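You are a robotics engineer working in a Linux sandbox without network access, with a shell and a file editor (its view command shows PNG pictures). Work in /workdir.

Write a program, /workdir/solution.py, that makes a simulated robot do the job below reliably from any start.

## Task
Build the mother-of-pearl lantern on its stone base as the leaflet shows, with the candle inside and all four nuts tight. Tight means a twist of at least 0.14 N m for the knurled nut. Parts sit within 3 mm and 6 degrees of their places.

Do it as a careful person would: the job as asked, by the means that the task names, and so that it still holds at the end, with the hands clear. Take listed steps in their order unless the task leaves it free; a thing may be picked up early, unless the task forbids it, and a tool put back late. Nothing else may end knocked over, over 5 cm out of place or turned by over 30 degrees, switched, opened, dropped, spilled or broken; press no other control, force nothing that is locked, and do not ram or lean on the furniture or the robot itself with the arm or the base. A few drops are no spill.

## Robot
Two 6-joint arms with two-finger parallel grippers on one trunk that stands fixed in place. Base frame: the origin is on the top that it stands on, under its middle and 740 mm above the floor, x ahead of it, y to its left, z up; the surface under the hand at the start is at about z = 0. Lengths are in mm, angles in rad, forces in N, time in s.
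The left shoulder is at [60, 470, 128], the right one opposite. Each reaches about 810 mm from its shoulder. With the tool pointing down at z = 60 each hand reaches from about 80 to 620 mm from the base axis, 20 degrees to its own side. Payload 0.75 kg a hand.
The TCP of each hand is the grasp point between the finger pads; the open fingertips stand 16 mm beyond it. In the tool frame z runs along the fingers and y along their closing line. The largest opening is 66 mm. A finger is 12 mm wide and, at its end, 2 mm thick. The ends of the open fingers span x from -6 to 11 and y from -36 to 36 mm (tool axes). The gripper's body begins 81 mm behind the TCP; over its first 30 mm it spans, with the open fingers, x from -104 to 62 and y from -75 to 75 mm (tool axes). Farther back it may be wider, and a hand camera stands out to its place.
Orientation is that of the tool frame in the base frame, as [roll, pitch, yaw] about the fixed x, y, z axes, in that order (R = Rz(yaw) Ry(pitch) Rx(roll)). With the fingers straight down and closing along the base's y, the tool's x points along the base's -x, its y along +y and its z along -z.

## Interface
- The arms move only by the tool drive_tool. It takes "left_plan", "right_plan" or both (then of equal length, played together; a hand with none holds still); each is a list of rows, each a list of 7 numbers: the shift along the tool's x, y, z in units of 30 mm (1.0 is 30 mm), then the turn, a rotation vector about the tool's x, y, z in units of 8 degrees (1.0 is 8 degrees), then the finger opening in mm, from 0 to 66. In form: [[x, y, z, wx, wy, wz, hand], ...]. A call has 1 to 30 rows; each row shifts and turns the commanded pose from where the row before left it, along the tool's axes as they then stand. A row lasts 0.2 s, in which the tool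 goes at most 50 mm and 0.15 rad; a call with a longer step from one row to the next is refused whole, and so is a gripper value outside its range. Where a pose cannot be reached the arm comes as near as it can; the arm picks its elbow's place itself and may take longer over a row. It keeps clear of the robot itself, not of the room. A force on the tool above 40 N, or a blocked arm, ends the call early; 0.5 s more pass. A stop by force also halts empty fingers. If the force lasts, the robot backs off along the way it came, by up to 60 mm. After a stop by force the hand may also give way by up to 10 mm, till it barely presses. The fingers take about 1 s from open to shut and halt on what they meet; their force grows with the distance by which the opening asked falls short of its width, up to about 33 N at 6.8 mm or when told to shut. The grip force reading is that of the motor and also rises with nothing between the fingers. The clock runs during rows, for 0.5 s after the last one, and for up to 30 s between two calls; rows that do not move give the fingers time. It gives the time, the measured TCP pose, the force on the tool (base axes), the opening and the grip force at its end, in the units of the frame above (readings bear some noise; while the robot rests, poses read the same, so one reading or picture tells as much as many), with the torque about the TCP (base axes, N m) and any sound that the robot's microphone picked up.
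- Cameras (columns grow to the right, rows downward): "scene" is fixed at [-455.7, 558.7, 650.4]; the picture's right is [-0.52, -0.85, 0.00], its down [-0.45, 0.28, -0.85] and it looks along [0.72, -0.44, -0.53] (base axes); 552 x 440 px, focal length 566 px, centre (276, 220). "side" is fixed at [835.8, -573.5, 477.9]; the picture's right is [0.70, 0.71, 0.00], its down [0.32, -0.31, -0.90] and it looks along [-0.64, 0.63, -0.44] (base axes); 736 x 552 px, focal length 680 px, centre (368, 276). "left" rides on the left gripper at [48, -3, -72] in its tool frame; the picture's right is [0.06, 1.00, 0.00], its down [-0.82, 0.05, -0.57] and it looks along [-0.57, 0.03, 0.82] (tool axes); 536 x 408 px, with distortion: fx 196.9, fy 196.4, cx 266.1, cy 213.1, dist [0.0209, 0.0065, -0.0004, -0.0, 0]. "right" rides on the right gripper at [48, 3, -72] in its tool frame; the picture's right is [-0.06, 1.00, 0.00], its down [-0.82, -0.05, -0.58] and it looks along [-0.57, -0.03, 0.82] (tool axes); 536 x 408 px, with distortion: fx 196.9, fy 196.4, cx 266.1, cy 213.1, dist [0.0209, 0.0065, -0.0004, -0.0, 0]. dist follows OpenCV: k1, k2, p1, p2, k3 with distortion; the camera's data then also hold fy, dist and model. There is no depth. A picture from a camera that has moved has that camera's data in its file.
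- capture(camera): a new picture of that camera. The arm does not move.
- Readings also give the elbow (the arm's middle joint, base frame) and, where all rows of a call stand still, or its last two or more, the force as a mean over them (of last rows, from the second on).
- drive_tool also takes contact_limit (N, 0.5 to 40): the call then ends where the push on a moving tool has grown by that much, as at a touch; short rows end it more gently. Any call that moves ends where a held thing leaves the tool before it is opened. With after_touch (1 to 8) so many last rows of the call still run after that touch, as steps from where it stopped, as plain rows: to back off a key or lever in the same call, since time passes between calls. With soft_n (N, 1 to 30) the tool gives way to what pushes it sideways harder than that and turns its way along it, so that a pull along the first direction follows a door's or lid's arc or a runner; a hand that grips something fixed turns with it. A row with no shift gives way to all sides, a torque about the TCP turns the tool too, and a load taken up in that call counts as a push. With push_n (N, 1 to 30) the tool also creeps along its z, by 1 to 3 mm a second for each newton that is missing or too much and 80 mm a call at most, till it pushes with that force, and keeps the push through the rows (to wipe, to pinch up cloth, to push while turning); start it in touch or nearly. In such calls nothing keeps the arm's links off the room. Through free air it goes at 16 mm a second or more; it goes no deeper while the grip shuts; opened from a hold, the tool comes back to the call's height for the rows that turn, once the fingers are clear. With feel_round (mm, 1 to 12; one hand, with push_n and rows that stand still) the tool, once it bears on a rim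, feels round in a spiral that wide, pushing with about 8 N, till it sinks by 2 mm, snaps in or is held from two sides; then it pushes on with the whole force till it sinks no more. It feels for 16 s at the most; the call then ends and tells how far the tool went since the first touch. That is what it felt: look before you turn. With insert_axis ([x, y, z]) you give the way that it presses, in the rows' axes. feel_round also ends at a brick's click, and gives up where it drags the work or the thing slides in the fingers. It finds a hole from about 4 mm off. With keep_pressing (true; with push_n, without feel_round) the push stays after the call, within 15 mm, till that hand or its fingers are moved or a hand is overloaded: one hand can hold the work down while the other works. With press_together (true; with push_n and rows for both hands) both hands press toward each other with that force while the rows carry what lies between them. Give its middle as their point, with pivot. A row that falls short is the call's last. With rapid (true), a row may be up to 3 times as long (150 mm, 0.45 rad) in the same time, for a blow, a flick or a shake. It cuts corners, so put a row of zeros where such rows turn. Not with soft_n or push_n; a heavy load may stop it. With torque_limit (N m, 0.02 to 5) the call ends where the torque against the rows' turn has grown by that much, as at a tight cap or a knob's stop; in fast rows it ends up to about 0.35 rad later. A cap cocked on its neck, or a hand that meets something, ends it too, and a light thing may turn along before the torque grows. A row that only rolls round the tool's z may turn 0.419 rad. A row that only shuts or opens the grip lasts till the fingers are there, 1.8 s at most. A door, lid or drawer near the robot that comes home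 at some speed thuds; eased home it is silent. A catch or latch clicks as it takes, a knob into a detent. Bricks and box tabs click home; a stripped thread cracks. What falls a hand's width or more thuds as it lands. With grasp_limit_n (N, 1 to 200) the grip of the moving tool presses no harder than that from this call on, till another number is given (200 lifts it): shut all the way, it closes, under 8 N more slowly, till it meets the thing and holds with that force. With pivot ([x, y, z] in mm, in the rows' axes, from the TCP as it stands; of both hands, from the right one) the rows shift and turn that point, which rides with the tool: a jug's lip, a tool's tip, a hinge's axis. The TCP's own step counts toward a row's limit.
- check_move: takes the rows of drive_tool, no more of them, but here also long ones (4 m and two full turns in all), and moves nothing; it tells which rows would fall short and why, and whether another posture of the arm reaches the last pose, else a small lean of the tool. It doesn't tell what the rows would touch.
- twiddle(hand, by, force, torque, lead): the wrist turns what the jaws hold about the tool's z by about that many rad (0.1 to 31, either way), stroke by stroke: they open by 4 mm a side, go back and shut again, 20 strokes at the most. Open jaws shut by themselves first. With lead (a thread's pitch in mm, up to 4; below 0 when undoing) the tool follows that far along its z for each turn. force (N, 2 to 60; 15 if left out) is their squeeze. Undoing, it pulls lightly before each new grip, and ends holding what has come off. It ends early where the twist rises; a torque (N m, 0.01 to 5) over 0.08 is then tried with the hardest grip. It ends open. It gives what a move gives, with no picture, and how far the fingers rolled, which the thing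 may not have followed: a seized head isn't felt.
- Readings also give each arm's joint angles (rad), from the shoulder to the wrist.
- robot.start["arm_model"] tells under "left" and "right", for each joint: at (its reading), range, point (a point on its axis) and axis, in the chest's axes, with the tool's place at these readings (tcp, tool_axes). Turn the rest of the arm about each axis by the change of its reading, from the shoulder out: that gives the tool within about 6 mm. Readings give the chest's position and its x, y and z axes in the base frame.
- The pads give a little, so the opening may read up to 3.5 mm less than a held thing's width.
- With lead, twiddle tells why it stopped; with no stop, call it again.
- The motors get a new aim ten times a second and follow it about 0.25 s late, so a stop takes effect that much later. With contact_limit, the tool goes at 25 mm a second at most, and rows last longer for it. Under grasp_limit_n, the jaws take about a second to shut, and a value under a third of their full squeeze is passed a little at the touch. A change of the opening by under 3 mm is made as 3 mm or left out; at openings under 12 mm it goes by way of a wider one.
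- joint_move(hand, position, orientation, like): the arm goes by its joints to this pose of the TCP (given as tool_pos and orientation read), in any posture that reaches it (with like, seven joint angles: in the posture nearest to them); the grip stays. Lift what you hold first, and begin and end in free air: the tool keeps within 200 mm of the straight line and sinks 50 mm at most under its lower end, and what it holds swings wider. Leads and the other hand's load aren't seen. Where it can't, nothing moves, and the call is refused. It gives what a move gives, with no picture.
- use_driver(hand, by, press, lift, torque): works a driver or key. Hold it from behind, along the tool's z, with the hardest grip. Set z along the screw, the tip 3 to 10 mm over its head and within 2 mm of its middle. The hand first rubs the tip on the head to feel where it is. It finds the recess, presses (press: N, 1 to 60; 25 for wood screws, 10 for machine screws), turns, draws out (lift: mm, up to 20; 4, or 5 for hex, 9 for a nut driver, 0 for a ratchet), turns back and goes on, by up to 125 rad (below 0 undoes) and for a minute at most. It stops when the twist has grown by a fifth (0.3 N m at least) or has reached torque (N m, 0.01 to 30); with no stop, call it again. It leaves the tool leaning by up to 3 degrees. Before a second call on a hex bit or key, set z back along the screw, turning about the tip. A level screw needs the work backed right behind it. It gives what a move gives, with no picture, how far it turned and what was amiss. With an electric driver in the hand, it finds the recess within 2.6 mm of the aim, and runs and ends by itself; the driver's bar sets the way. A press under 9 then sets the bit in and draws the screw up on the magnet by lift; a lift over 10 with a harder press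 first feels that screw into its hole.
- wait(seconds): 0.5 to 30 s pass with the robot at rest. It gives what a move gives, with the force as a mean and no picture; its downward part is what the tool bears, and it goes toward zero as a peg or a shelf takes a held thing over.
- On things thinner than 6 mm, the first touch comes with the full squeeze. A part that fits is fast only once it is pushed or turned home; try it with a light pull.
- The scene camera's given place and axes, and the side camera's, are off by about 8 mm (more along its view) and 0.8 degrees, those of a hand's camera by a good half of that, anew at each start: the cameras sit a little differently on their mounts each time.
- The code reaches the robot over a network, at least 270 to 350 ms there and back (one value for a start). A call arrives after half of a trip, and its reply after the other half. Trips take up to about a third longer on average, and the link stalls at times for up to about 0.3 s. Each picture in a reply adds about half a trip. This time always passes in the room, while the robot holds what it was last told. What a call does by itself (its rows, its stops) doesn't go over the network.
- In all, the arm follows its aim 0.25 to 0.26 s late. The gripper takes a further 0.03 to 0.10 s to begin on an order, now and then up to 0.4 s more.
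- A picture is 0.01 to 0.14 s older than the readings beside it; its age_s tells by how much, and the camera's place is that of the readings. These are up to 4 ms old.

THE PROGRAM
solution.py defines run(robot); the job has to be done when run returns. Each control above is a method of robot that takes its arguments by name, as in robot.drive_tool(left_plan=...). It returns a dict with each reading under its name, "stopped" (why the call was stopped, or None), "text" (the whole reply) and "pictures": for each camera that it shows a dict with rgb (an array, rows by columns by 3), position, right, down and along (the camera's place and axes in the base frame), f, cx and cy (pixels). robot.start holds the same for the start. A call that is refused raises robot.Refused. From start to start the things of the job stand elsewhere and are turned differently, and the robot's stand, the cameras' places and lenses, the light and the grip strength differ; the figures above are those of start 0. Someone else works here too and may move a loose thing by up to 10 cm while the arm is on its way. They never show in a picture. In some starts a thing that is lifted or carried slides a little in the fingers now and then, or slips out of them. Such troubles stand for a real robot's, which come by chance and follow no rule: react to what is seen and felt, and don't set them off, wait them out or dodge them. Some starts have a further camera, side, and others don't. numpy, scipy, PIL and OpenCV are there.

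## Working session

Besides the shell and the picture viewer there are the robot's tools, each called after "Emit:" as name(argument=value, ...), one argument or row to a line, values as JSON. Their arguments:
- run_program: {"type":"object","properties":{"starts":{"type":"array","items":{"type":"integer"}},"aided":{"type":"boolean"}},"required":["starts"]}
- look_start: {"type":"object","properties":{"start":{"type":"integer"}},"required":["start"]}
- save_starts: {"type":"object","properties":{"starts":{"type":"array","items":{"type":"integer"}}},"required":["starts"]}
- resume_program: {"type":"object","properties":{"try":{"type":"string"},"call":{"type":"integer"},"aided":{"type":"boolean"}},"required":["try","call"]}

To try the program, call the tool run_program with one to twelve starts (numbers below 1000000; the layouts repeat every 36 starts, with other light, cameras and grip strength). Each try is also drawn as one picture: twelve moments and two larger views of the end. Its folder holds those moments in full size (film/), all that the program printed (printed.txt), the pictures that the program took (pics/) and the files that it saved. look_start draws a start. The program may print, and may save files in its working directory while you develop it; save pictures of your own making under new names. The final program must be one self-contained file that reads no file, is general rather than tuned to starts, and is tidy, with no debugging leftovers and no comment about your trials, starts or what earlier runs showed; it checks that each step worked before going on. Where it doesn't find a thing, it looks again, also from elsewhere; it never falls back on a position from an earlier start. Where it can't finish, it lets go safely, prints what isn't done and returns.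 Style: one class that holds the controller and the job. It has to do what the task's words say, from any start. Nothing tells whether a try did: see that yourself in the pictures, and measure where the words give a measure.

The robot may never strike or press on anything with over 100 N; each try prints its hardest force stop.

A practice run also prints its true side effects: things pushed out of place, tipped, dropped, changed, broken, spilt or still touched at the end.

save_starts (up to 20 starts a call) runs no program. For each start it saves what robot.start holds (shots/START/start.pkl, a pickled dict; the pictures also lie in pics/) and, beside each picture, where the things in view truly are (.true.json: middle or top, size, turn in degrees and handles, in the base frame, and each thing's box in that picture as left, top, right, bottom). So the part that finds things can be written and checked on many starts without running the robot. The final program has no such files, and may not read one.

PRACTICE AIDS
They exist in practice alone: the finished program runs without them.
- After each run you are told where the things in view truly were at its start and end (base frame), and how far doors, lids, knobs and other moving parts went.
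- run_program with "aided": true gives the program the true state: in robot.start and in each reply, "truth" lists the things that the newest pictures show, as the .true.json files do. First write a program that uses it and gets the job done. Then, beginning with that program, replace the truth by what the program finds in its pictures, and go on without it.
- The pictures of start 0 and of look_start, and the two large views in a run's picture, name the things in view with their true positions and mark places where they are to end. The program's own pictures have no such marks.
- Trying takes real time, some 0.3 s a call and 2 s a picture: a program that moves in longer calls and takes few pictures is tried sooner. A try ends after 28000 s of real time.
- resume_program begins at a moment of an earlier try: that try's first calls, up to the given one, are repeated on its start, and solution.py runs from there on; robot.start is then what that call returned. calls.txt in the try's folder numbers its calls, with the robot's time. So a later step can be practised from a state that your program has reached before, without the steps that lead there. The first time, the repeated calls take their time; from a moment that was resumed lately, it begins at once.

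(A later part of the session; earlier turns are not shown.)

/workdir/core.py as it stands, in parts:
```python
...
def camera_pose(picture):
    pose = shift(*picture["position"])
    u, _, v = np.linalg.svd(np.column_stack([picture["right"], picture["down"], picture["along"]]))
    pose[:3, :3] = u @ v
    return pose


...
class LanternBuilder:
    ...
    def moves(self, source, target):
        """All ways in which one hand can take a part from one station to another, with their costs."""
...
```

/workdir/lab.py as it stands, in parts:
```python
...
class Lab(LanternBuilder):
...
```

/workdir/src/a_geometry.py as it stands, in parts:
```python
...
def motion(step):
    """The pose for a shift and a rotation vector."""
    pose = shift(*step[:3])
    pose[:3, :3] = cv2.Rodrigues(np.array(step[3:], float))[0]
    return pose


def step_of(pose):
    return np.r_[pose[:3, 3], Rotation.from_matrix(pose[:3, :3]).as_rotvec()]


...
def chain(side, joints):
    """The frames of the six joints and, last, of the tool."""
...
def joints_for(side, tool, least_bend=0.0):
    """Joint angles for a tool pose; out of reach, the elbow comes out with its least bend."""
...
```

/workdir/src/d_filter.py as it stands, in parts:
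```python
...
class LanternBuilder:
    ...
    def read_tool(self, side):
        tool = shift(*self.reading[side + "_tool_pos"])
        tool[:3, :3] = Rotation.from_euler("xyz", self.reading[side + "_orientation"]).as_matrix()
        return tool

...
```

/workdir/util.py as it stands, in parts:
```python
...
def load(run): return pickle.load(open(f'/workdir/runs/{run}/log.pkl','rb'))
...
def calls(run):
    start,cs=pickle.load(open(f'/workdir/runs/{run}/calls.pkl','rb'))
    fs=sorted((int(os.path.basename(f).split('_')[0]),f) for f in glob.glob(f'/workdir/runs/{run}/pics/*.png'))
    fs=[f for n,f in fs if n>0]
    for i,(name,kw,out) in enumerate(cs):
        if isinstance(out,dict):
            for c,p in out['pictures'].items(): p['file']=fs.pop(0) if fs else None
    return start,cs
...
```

Emit:
run_program(
  starts=[0,7],
)

```text
start 0: the program ran to its end; ended at 156 s after 90 calls; force stops 0; side effects: lantern cup is still touched; lantern base is still touched; picture: runs/011_start0/film.png
truly, at the start (base frame, mm): candle cup middle [158.0, 177.0, 10.0], turned -43.0 degrees; pillar candle middle [370.0, 475.0, 20.0], turned -20.0 degrees; corner post middle [293.0, 359.0, 64.0], turned -91.0 degrees; corner post middle [292.0, 305.0, 64.0], turned -91.0 degrees; corner post middle [290.0, 251.0, 64.0], turned -91.0 degrees; corner post middle [289.0, 197.0, 64.0], turned -91.0 degrees; carved panel middle [380.0, 304.0, 25.0], turned 0.0 degrees; carved panel middle [380.0, 258.0, 25.0], turned 0.0 degrees; carved panel middle [380.0, 212.0, 25.0], turned 0.0 degrees; carved panel middle [380.0, 166.0, 25.0], turned 0.0 degrees; shell pane middle [379.0, -128.0, 34.0], turned -4.0 degrees; shell pane middle [376.0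, -174.0, 34.0], turned -4.0 degrees; shell pane middle [373.0, -220.0, 34.0], turned -4.0 degrees; shell pane middle [370.0, -266.0, 34.0], turned -4.0 degrees; top frame middle [232.0, -315.0, 19.0], turned -79.0 degrees; copper cowl middle [118.0, 323.0, 26.0], turned 162.0 degrees
truly, at the end (base frame, mm): candle cup middle [334.0, -4.0, 53.0], turned -57.0 degrees; pillar candle middle [370.0, 475.0, 20.0], turned -20.0 degrees; corner post middle [293.0, 359.0, 64.0], turned -91.0 degrees; corner post middle [292.0, 305.0, 64.0], turned -91.0 degrees; corner post middle [290.0, 251.0, 64.0], turned -91.0 degrees; corner post middle [289.0, 197.0, 64.0], turned -91.0 degrees; carved panel middle [380.0, 304.0, 25.0], turned 0.0 degrees; carved panel middle [380.0, 258.0, 25.0], turned 0.0 degrees; carved panel middle [380.0, 212.0, 25.0], turned 0.0 degrees; carved panel middle [380.0, 166.0, 25.0], turned 0.0 degrees; shell pane middle [379.0, -128.0, 34.0], turned -4.0 degrees; shell pane middle [376.0, -174.0, 34.0], turned -4.0 degrees; shell pane middle [373.0, -220.0, 34.0], turned -4.0 degrees; shell pane middle [370.0, -266.0, 34.0], turned -4.0 degrees; top frame middle [232.0, -315.0, 19.0], turned -79.0 degrees; copper cowl middle [118.0, 323.0, 26.0], turned 162.0 degrees
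.55, 0.55]
  36 discover nut 1 [ 362. -369.    0.] worth 0.54 [0.53, 0.65, 0.63, 0.62, 0.43, 0.61, 0.51]
  36 discover nut 2 [113. -56.   0.] worth 0.54 [0.57, 0.69, 0.65, 0.77, 0.71, 0.63, 0.62, 0.55]
  36 discover nut 3 [202. -96.   0.] worth 0.47 [0.58, 0.58, 0.72, 0.62, 0.46, 0.49]
  36 discover nut 4 [218.   0.   0.] worth 0.38 [0.71, 0.6, 0.57, 0.53, 0.67, 0.58]
  36 MOVE cup 1 left tilt 0 [160. 176.   0.] seat None q [-1.25  0.09  2.21  0.02  0.85  0.08] cost 0.0 drop 0 -> [333.  -1.  30.] seat 0 q [-1.06  0.76  0.99  0.02  1.4   0.54] cost 1.5 drop 0 cpu 14
  41 take miss [-0.9  0.1 -0.2] [ 0.2 -0.   0.1] share 0.60
  42 gripped 44.9 of 46.0 32.6
  44 held (0.5 -0.0 -0.3 | -0.2 -0.7 -0.0) share 0.61
  48   to 9.8: (0.1 1.3 7.9 | -0.1 -0.0 0.2) share 0.54
  50   to 9.8: (-1.9 -0.5 8.2 | -0.5 0.4 0.2) share 0.53
  52   to 9.8: (1.4 1.2 11.5 | -0.1 -0.2 0.1) share 0.55
  54   to -2.2: (1.6 0.5 2.9 | 0.1 -6.3 -0.1) share 0.55
  56   to 9.8: (-0.5 -0.2 5.1 | -0.6 -1.2 0.7) share 0.51
  58   to -2.2: (0.9 1.6 5.5 | 0.1 -0.7 0.7) share 0.51
  60   to 9.8: (0.4 1.5 6.2 | 0.0 -0.3 0.5) share 0.53
  62   to 9.8: (0.5 1.3 6.3 | 0.1 -0.8 0.6) share 0.50
  64   to 9.8: (1.0 1.3 7.2 | -0.3 -0.4 0.4) share 0.50
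  66   to -2.2: (1.0 2.4 5.9 | 0.2 -0.4 0.8) share 0.50
  68   to 9.8: (2.2 1.0 17.5 | 0.3 -0.6 0.5) share 0.49
  70   to 9.8: (2.5 1.4 16.3 | 0.5 -0.6 -0.0) share 0.52
  72   to 9.8: (2.1 -0.0 14.0 | 0.1 -0.5 -0.2) share 0.50
  74   to -2.2: (3.8 1.4 12.9 | 1.0 -1.3 0.3) share 0.49
  76   to 9.8: (2.7 1.1 14.0 | 0.3 -0.6 -0.2) share 0.50
  78   to 9.8: (1.4 2.1 15.4 | 0.1 -0.6 0.1) share 0.50
  80   to 9.8: (1.3 2.3 13.7 | 0.2 -0.5 0.2) share 0.49
  82   to -2.2: (3.8 3.9 12.6 | 1.0 -1.5 0.4) share 0.49
  84   to 9.8: (1.8 2.9 13.7 | 0.4 -0.5 0.2) share 0.50
  86   to 9.8: (1.3 2.7 13.5 | 0.5 -0.7 0.0) share 0.50
  88   to 9.8: (0.7 1.9 13.9 | 0.2 -0.3 -0.1) share 0.50
  90   to -2.2: (3.3 3.1 12.9 | 0.9 -1.1 0.6) share 0.50
Traceback (most recent call last):
  File "solution.py", line 1274, in run
    main(rec)
    ~~~~^^^^^
  File "solution.py", line 1270, in main
    def main(robot): _run(robot)
                     ~~~~^^^^^^^
  File "solution.py", line 1221, in run
    builder.build()
    ~~~~~~~~~~~~~^^
  File "solution.py", line 1215, in build
    self.leave(move.leave)
    ~~~~~~~~~~^^^^^^^^^^^^
  File "solution.py", line 1187, in leave
    raise RuntimeError(f"the {part.kind} does not go in")
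RuntimeError: the cup does not go in

calls 90 cpu 19

start 7: the program ran to its end; ended at 91 s after 39 calls; force stops 0; side effects: none; picture: runs/011_start7/film.png
truly, at the start (base frame, mm): candle cup middle [184.0, 255.0, 10.0], turned -113.0 degrees; pillar candle middle [139.0, 342.0, 20.0], turned 43.0 degrees; corner post middle [174.0, 164.0, 64.0], turned -111.0 degrees; corner post middle [155.0, 114.0, 64.0], turned -111.0 degrees; corner post middle [136.0, 63.0, 64.0], turned -111.0 degrees; corner post middle [117.0, 13.0, 64.0], turned -111.0 degrees; carved panel middle [306.0, 243.0, 25.0], turned 5.0 degrees; carved panel middle [310.0, 198.0, 25.0], turned 5.0 degrees; carved panel middle [314.0, 152.0, 25.0], turned 5.0 degrees; carved panel middle [318.0, 106.0, 25.0], turned 5.0 degrees; shell pane middle [354.0, -229.0, 34.0], turned 1.0 degrees; shell pane middle [355.0, -275.0, 34.0], turned 1.0 degrees; shell pane middle [356.0, -321.0, 34.0], turned 1.0 degrees; shell pane middle [357.0, -367.0, 34.0], turned 1.0 degrees; top frame middle [355.0, -550.0, 19.0], turned -69.0 degrees; copper cowl middle [514.0, 214.0, 26.0], turned -155.0 degrees
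truly, at the end (base frame, mm): candle cup middle [126.0, 269.0, 10.0], turned -117.0 degrees; pillar candle middle [139.0, 342.0, 20.0], turned 43.0 degrees; corner post middle [174.0, 164.0, 64.0], turned -111.0 degrees; corner post middle [155.0, 114.0, 64.0], turned -111.0 degrees; corner post middle [136.0, 63.0, 64.0], turned -111.0 degrees; corner post middle [117.0, 13.0, 64.0], turned -111.0 degrees; carved panel middle [306.0, 243.0, 25.0], turned 5.0 degrees; carved panel middle [310.0, 198.0, 25.0], turned 5.0 degrees; carved panel middle [314.0, 152.0, 25.0], turned 5.0 degrees; carved panel middle [318.0, 106.0, 25.0], turned 5.0 degrees; shell pane middle [354.0, -229.0, 34.0], turned 1.0 degrees; shell pane middle [355.0, -275.0, 34.0], turned 1.0 degrees; shell pane middle [356.0, -321.0, 34.0], turned 1.0 degrees; shell pane middle [357.0, -367.0, 34.0], turned 1.0 degrees; top frame middle [355.0, -550.0, 19.0], turned -69.0 degrees; copper cowl middle [514.0, 214.0, 26.0], turned -155.0 degrees
  36 discover base 1 [ 322. -103.    0.] worth 0.48 [0.52, 0.69, 0.56, 0.7, 0.65, 0.74, 0.45, 0.45, 0.48, 0.63]
  36 discover leaflet 1 [493. -96.   0.] worth 0.51 [0.72, 0.69, 0.67, 0.63, 0.58, 0.65, 0.61, 0.56, 0.6, 0.59, 0.43, 0.53, 0.58]
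  36 discover post rack 1 [145.  88.   0.] worth 0.66 [0.68, 0.53, 0.59, 0.67, 0.43, 0.56, 0.54, 0.4]
  36 discover panel rack 1 [313. 173.   0.] worth 0.81 [0.73, 0.64, 0.65, 0.72, 0.79, 0.66, 0.6, 0.62, 0.5, 0.62, 0.75]
  36 discover pane rack 1 [ 358. -300.    0.] worth 0.80 [0.49, 0.43, 0.49, 0.44, 0.44, 0.9, 0.48, 0.46, 0.56, 0.95, 0.39, 0.49, 0.45]
  36 discover frame 1 [ 357. -550.   14.] worth 0.70 [0.66, 0.77, 0.56, 0.59, 0.76, 0.76, 0.75, 0.68, 0.55]
  36 discover cowl 1 [516. 214.   0.] worth 0.74 [0.79, 0.77, 0.9, 0.78, 0.45, 0.66, 0.66, 0.63]
  36 discover candle 1 [140. 343.   0.] worth 0.83 [0.78, 0.62, 0.69, 0.66]
  36 discover cup 1 [186. 255.   0.] worth 0.78 [0.64, 0.68, 0.62, 0.54, 0.49]
  36 discover nut 1 [ 451. -274.    0.] worth 0.58 [0.52, 0.35, 0.45, 0.53, 0.45, 0.62, 0.57, 0.42, 0.38, 0.62, 0.51]
  36 discover nut 2 [ 370. -441.    0.] worth 0.54 [0.56, 0.51, 0.55, 0.68]
  36 discover nut 3 [ 540. -394.    0.] worth 0.39 [0.48, 0.43, 0.64, 0.59, 0.57, 0.46, 0.52, 0.54, 0.42]
  36 discover nut 4 [ 186. -187.    0.] worth 0.39 [0.51, 0.54, 0.66, 0.48, 0.48]
  36 MOVE cup 1 left tilt 0 [185. 256.   0.] seat None q [-1.03 -0.09  2.44 -0.04  0.81 -0.  ] cost 0.0 drop 0 -> [180. -80.   0.] seat None q [-1.34  0.87  0.87 -0.04  1.41 -0.05] cost 0.0 drop 0 cpu 14
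Traceback (most recent call last):
  File "solution.py", line 1274, in run
    main(rec)
    ~~~~^^^^^
  File "solution.py", line 1270, in main
    def main(robot): _run(robot)
                     ~~~~^^^^^^^
  File "solution.py", line 1221, in run
    builder.build()
    ~~~~~~~~~~~~~^^
  File "solution.py", line 1214, in build
    self.take(move.take)
    ~~~~~~~~~^^^^^^^^^^^
  File "solution.py", line 1138, in take
    raise RuntimeError(f"the {part.kind} is not where it was")
RuntimeError: the cup is not where it was

calls 39 cpu 14
```

```bash
cd /workdir; cat > mv.py <<'EOF'
from lab import *
M=pickle.load(open(f'runs/{sys.argv[1]}/moves.pkl','rb'))
f=lambda v:' '.join('%4.0f'%x for x in v)
for m in M:
    if not int(sys.argv[2])<=m['n']<=int(sys.argv[3]): continue
    d=(m['path'][-1]-m['start'])*1e3
    print(m['n'],'%2d'%len(m['path']),'dq',f(d.clip(-999,999)),'|way',' '.join('%2d'%w for w in m['way']),'|aim-end',f((m['aim']-m['end'])*1e3),'|err',f((m['end']-m['path'][-1])*1e3),'q1 %.2f q2 %.2f'%tuple(m['end'][1:3]))
EOF
python mv.py 011_start0 38 58; python - <<'EOF'
from lab import *
s,cs=calls('011_start0'); X=inv(Lab(s).read_tool('left'))@camera_pose(s['pictures']['left'])
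L=Lab(s)
for i,(n,kw,r) in enumerate(cs[44:54],45):
    if n=='capture': q=joints_for('left',camera_pose(r['pictures']['left'])@inv(X)); print(i,'cam ',(q*1e3).round(1))
    else: L.reading=r; print(i,'read',(joints_for('left',L.read_tool('left'))*1e3).round(1),r['time_s'],r['left_ft_force'])
EOF
```

```text
38 20 dq -999  391  363   19 -844   80 |way -1  1  1  1 -1 -1 |aim-end    2    2    4   -4   -7    7 |err   -4   -4   -3    5    4  -12 q1 -0.00 q2 2.15
40  7 dq    0   86   54   -0 -141    7 |way -1  1  1  1 -1  1 |aim-end   -1   -0    3    1   -7    2 |err   -1   -0   -1   -3    3    3 q1 0.09 q2 2.20
43 12 dq    0  -85  -55    1  141   -1 |way -1 -1 -1  1  1  1 |aim-end    1  -33  -10   -1    0    1 |err   -2    5   -3   -1    2    3 q1 0.01 q2 2.14
45 25 dq  194  749 -999    9  479  445 |way  1 -1  1 -1 -1 -1 |aim-end    1  -29    5   -0   -8   -3 |err    2  -20   -3   -1    3    1 q1 0.74 q2 0.92
47  4 dq   -5   21   25   -2  -26   -3 |way -1  1  1 -1 -1 -1 |aim-end   -3   -6   -0   -1   -2   -2 |err    2    1    3   -1   -5    0 q1 0.76 q2 0.95
49  2 dq   -3   -5    4    3    1    0 |way -1 -1  1  1  1 -1 |aim-end   -2  -46   -3   -0   -3   -0 |err    0    2    5   -1    5   -2 q1 0.76 q2 0.95
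51  2 dq   -3   -2   -1    4   -6    1 |way -1 -1 -1  1 -1  1 |aim-end   -2  -44   -9    1   -5    2 |err    0   -1   -3   -3   -0    1 q1 0.76 q2 0.93
53  8 dq   -2    3   41    2  -42   -1 |way -1  1  1  1 -1  1 |aim-end   -1   -3    9   -2  -17   -1 |err   -1   -2   -8    0   12    5 q1 0.77 q2 0.96
55  5 dq  -20  104 -212   51  205  -22 |way -1  1 -1  1  1 -1 |aim-end   -4   -7  -17    6    2    5 |err    2    1    6   -8   -1   -7 q1 0.88 q2 0.75
57  5 dq   -8   25  -22   20   10    4 |way -1  1 -1  1  1  1 |aim-end   -5   -1    2    8  -16   11 |err    2   -6  -15   -7   17   -7 q1 0.90 q2 0.70
45 read [-1053.6   738.7   920.4    22.   1475.1   540. ] 105.4 [8.2, -13.7, 3.8]
46 cam  [-1052.3   741.9   916.6    21.4  1474.4   539.9]
47 read [-1055.3   763.5   945.3    19.   1443.6   537.8] 107.7 [2.7, -4.1, 5.3]
48 cam  [-1053.7   768.2   938.8    17.8  1445.2   538.1]
49 read [-1056.5   764.3   947.4    19.3  1451.1   536.7] 109.5 [-0.6, 4.2, -6.4]
50 cam  [-1055.3   767.5   938.8    18.3  1457.8   536.5]
51 read [-1057.3   764.    934.     19.7  1451.7   538.9] 111.3 [-1.0, 3.9, -6.5]
52 cam  [-1055.8   768.1   926.8    18.3  1453.8   540. ]
53 read [-1058.2   768.4   959.6    20.9  1423.3   544.4] 114.4 [4.5, -7.4, 12.4]
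54 cam  [-1056.8   772.6   953.4    19.   1424.3   544.3]
```

```bash
cd /workdir; python - <<'EOF'
from lab import *
for run in ['010_start0','011_start7','009_start3','009_start12','009_start29']:
    s,cs=calls(run); L=Lab(s)
    for side in ('left','right'):
        X0=L.arms[side].mount; D=[]
        for (n0,k0,r0),(n,kw,r) in zip(cs,cs[1:]):
            if n=='capture' and kw['camera']==side:
                L.reading=r0; D.append(step_of(inv(L.read_tool(side))@camera_pose(r['pictures'][side])))
        D=np.array(D)*[1,1,1,1e3,1e3,1e3]; print(run,side,len(D),'start',step_of(X0)*[1,1,1,1e3,1e3,1e3],'median',np.median(D,0),'sd',D.std(0))
EOF
```

```text
010_start0 left 60 start [  47.1    -3.52  -71.21 -488.6  -461.02 1460.6 ] median [  47.02   -2.61  -70.77 -489.41 -461.83 1458.9 ] sd [0.31 0.48 0.23 0.76 1.01 0.94]
010_start0 right 8 start [  47.64    3.21  -72.01 -469.26 -497.13 1573.69] median [  47.49    3.02  -72.04 -469.05 -497.01 1574.38] sd [0.44 0.28 0.19 1.2  0.89 0.85]
011_start7 left 9 start [  47.5    -3.34  -71.17 -490.04 -460.03 1459.18] median [  47.22   -3.23  -71.19 -489.42 -459.94 1460.52] sd [0.37 0.41 0.37 0.58 1.19 1.45]
011_start7 right 8 start [  47.34    3.17  -72.1  -468.28 -497.34 1574.12] median [  47.56    3.    -72.02 -469.01 -497.09 1574.4 ] sd [0.36 0.24 0.29 1.78 0.68 0.68]
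009_start3 left 9 start [  48.1    -3.27  -70.9  -489.99 -462.33 1457.68] median [  47.69   -3.36  -70.95 -490.68 -461.13 1457.83] sd [0.27 0.45 0.11 0.9  0.99 1.91]
009_start3 right 9 start [  47.4     2.86  -71.9  -469.5  -499.05 1573.61] median [  47.23    2.69  -72.14 -468.81 -497.52 1573.06] sd [0.29 0.37 0.2  0.47 0.67 1.3 ]
009_start12 left 9 start [  47.54   -3.66  -70.78 -490.62 -461.68 1461.58] median [  47.23   -3.33  -70.91 -489.48 -461.52 1461.71] sd [0.66 0.38 0.21 1.1  0.65 0.97]
009_start12 right 9 start [  47.26    3.47  -72.19 -469.74 -497.62 1576.46] median [  47.4     3.06  -72.3  -468.73 -497.94 1576.44] sd [0.36 0.24 0.19 0.49 0.91 1.03]
009_start29 left 9 start [  47.83   -3.2   -70.9  -490.79 -460.88 1458.2 ] median [  47.46   -3.27  -71.16 -489.82 -460.82 1458.48] sd [0.39 0.18 0.1  0.77 1.02 1.57]
009_start29 right 9 start [  47.4     2.82  -71.61 -468.82 -496.47 1574.41] median [  47.27    2.89  -71.84 -469.44 -497.37 1574.16] sd [0.31 0.2  0.31 0.97 1.01 0.66]
```

```bash
cd /workdir; python - <<'EOF'
from lab import *
s,cs=calls('010_start0'); L=Lab(s); side='left'
X=motion(np.array([47.5,-3.25,-71,-.4898,-.461,1.459]))
for i,((n0,k0,r0),(n,kw,r)) in enumerate(zip(cs,cs[1:]),2):
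    if n=='capture' and kw['camera']==side and i<104:
        L.reading=r0; T=L.read_tool(side); C=camera_pose(r['pictures'][side])@inv(X)
        q=np.delete(r0['left_joint angles'],2); qq=joints_for(side,T)
        print(i,T[:3,3].round(),'cam-read',C[:3,3]-T[:3,3],(step_of(C@inv(T))[3:]*1e3).round(1),'joints-ik',((q*[-1,1,1,1,1,1]-qq)*1e3).round()[:3],r0['chest position'],r['pictures'][side].get('age_s'))
EOF
```

```text
5 [266.  81. 280.] cam-read [ 0.51 -0.64 -0.07] [-1.2  0.7 -0.8] joints-ik [-0.  0. -2.] [0.1, -0.1, 128.0] 0.095
7 [ 18. 223. 270.] cam-read [-0.13 -0.46 -0.43] [-1.6  1.3  0.3] joints-ik [-1.  1.  0.] [0.1, -0.1, 128.0] 0.071
9 [272. 216. 267.] cam-read [ 0.99 -0.59 -0.36] [-2.2  0.4 -0.1] joints-ik [-0.  2.  1.] [0.1, -0.1, 128.0] 0.075
11 [271. 219. 271.] cam-read [ 0.57 -0.98 -0.13] [-0.8  1.1 -1.8] joints-ik [-1.  2. -1.] [0.1, -0.1, 128.0] 0.095
13 [450. 244. 268.] cam-read [ 0.68 -0.4  -0.24] [-0.2  1.1  1. ] joints-ik [-0.  3. -3.] [0.1, -0.1, 128.0] 0.075
15 [462. 471. 269.] cam-read [ 0.14 -0.59  0.07] [-0.5  1.  -0.4] joints-ik [ 0.  2. -3.] [0.1, -0.1, 128.0] 0.079
17 [388. 470. 271.] cam-read [-0.04 -0.6  -0.25] [ 0.9  1.4 -1.3] joints-ik [ 1.  2. -2.] [0.1, -0.1, 128.0] 0.101
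19 [214. 560. 271.] cam-read [-0.17 -0.56 -0.  ] [-1.3  1.5 -0.2] joints-ik [ 0.  2. -2.] [0.1, -0.1, 128.0] 0.086
39 [161. 176.  62.] cam-read [ 0.54 -0.31 -0.57] [-0.   0.8 -0.6] joints-ik [-0.  2. -1.] [0.1, -0.1, 128.0] 0.089
41 [160. 175.  24.] cam-read [ 0.58 -0.8   0.04] [-0.   1.  -0.4] joints-ik [-0.  1. -3.] [0.1, -0.1, 128.0] 0.09
44 [161. 173.  66.] cam-read [ 0.74 -0.92  0.13] [-0.5  0.7 -0.1] joints-ik [-0.  1. -3.] [0.1, -0.1, 128.0] 0.073
46 [334.  -4.  89.] cam-read [ 0.62 -0.47 -0.16] [-0.2  0.6 -0.9] joints-ik [-0.  2. -3.] [0.1, -0.1, 128.0] 0.082
48 [331.  -3.  60.] cam-read [ 0.56 -0.82 -0.57] [-1.   1.7 -0.6] joints-ik [ 1.  1. -2.] [0.1, -0.1, 128.0] 0.071
50 [331.  -4.  53.] cam-read [ 0.61 -0.8  -0.13] [ 0.   1.2 -0.3] joints-ik [ 1.  2. -3.] [0.1, -0.1, 128.0] 0.093
53 [331.  -5.  69.] cam-read [ 0.48 -0.84  0.05] [-0.9  0.3 -0.7] joints-ik [ 1.  2. -3.] [0.1, -0.1, 128.0] 0.084
56 [371. 478.  73.] cam-read [ 0.43 -0.59 -0.61] [0.5 0.5 0.3] joints-ik [-1.  3. -2.] [0.1, -0.1, 128.0] 0.076
58 [371. 477.  34.] cam-read [ 0.27 -0.44 -0.15] [-0.7  0.9 -0.7] joints-ik [-1.  2. -2.] [0.1, -0.1, 128.0] 0.094
60 [375. 476.  40.] cam-read [ 0.36 -0.34 -0.05] [ 0.2 -0.5 -1.7] joints-ik [-2.  2. -1.] [0.1, -0.1, 128.0] 0.071
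62 [371. 476.  34.] cam-read [ 0.36 -0.51 -0.39] [-0.3  1.8 -1.9] joints-ik [ 1.  3. -3.] [0.1, -0.1, 128.0] 0.082
65 [372. 476.  76.] cam-read [ 0.39 -0.2  -0.11] [-0.1 -0.2  0. ] joints-ik [ 0.  2. -2.] [0.1, -0.1, 128.0] 0.091
68 [332.  -2.  96.] cam-read [ 0.47 -0.83 -0.19] [-0.2  1.5 -0.7] joints-ik [ 1.  2. -3.] [0.1, -0.1, 128.0] 0.088
70 [332.  -2.  90.] cam-read [ 0.6  -0.59  0.18] [-0.7  1.6  0.5] joints-ik [-0.  2. -3.] [0.1, -0.1, 128.0] 0.082
72 [333.  -2.  90.] cam-read [ 0.7  -0.67  0.32] [ 0.1 -1.3 -0.3] joints-ik [-1.  2. -0.] [0.1, -0.1, 128.0] 0.086
74 [332.  -2.  91.] cam-read [ 0.7  -1.06  0.25] [-0.4 -0.3 -0.7] joints-ik [-1.  1. -3.] [0.1, -0.1, 128.0] 0.077
76 [332.  -2.  76.] cam-read [ 0.95 -0.9  -0.25] [-0.1  0.5 -1.8] joints-ik [-1.  1. -2.] [0.1, -0.1, 128.0] 0.077
78 [333.  -2.  67.] cam-read [ 0.79 -0.64  0.1 ] [-0.4  0.9 -1.7] joints-ik [-0.  1. -2.] [0.1, -0.1, 128.0] 0.07
81 [333.  -3.  98.] cam-read [ 0.65 -0.96 -0.23] [-0.2  0.6 -0.7] joints-ik [-1.  4. -5.] [0.1, -0.1, 128.0] 0.077
83 [296. 360. 142.] cam-read [ 0.58  0.59 -0.46] [0.1 0.7 3.3] joints-ik [-0.  3. -2.] [0.1, -0.1, 128.0] 0.07
85 [296. 361.  97.] cam-read [ 0.28 -0.37 -0.17] [-0.   0.9  0.1] joints-ik [-0.  2. -2.] [0.1, -0.1, 128.0] 0.084
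87 [297. 358. 106.] cam-read [ 0.4  -0.6   0.18] [-1.7 -0.1  1.3] joints-ik [ 1.  1. -3.] [0.1, -0.1, 128.0] 0.081
89 [295. 360.  98.] cam-read [ 0.13 -0.28 -0.34] [ 0.3  1.6 -0.8] joints-ik [-1.  2. -3.] [0.1, -0.1, 128.0] 0.092
92 [293. 359. 139.] cam-read [ 0.41 -0.42  0.35] [-1.   0.1 -0. ] joints-ik [ 0.  0. -2.] [0.1, -0.1, 128.0] 0.099
94 [288.  42. 251.] cam-read [ 0.88 -0.71 -0.17] [-1.1  1.9 -0. ] joints-ik [ 2.  2. -2.] [0.1, -0.1, 128.0] 0.07
96 [287.  42. 242.] cam-read [ 0.83 -0.96 -0.17] [0.4 1.2 0.1] joints-ik [-1.  3. -5.] [0.1, -0.1, 128.0] 0.097
98 [288.  43. 242.] cam-read [ 0.69 -0.76 -0.45] [-1.9  0.5 -1.1] joints-ik [-1.  1. -2.] [0.1, -0.1, 128.0] 0.081
100 [286.  42. 241.] cam-read [ 0.53 -0.64 -0.12] [-1.1  0.1 -1.4] joints-ik [-0.  2.  0.] [0.1, -0.1, 128.0] 0.085
102 [287.  43. 230.] cam-read [ 0.73 -0.35 -0.08] [-1.2  0.1  0.8] joints-ik [-0.  1.  0.] [0.1, -0.1, 128.0] 0.095
```

```bash
cd /workdir; python - <<'EOF'
from lab import *
for side,sg in (('left',[-1,1,1,-1,1,-1]),('right',[1]*6)):
    A=[]
    for run in ['010_start0','011_start0','011_start7']+[os.path.basename(r) for r in glob.glob('runs/009*')]:
        s,cs=calls(run); D=[]
        for (n0,k0,r0),(n,kw,r) in zip(cs,cs[1:]):
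            if n=='capture' and kw['camera']==side:
                q=np.delete(r0[side+'_joint angles'],2)*sg
                D.append(step_of(inv(chain(side,q)[6])@camera_pose(r['pictures'][side])))
        A.append(np.median(D,0)); sd=np.std(D,0)
    A=np.array(A)*[1,1,1,1e3,1e3,1e3]; print(side,A.mean(0),'between starts',A.std(0),'within',sd*[1,1,1,1e3,1e3,1e3])
    T=motion(A.mean(0)/[1,1,1,1e3,1e3,1e3]); print(T.round(4).tolist())
EOF
```

```text
left [  47.89   -2.99  -71.06 -490.77 -461.83 1458.4 ] between starts [0.47 0.35 0.13 0.76 0.7  1.07] within [0.67 0.46 0.16 1.04 0.63 1.32]
[[0.0609, -0.8162, -0.5745, 47.8937], [0.9981, 0.0498, 0.035, -2.9882], [0.0001, -0.5756, 0.8178, -71.0567], [0.0, 0.0, 0.0, 1.0]]
right [  47.85    2.82  -72.08 -469.22 -498.64 1575.18] between starts [0.23 0.24 0.15 0.66 0.88 1.09] within [0.44 0.36 0.32 0.8  1.12 1.36]
[[-0.0607, -0.8163, -0.5744, 47.8464], [0.9982, -0.0496, -0.0349, 2.8236], [0.0, -0.5754, 0.8178, -72.076], [0.0, 0.0, 0.0, 1.0]]
```

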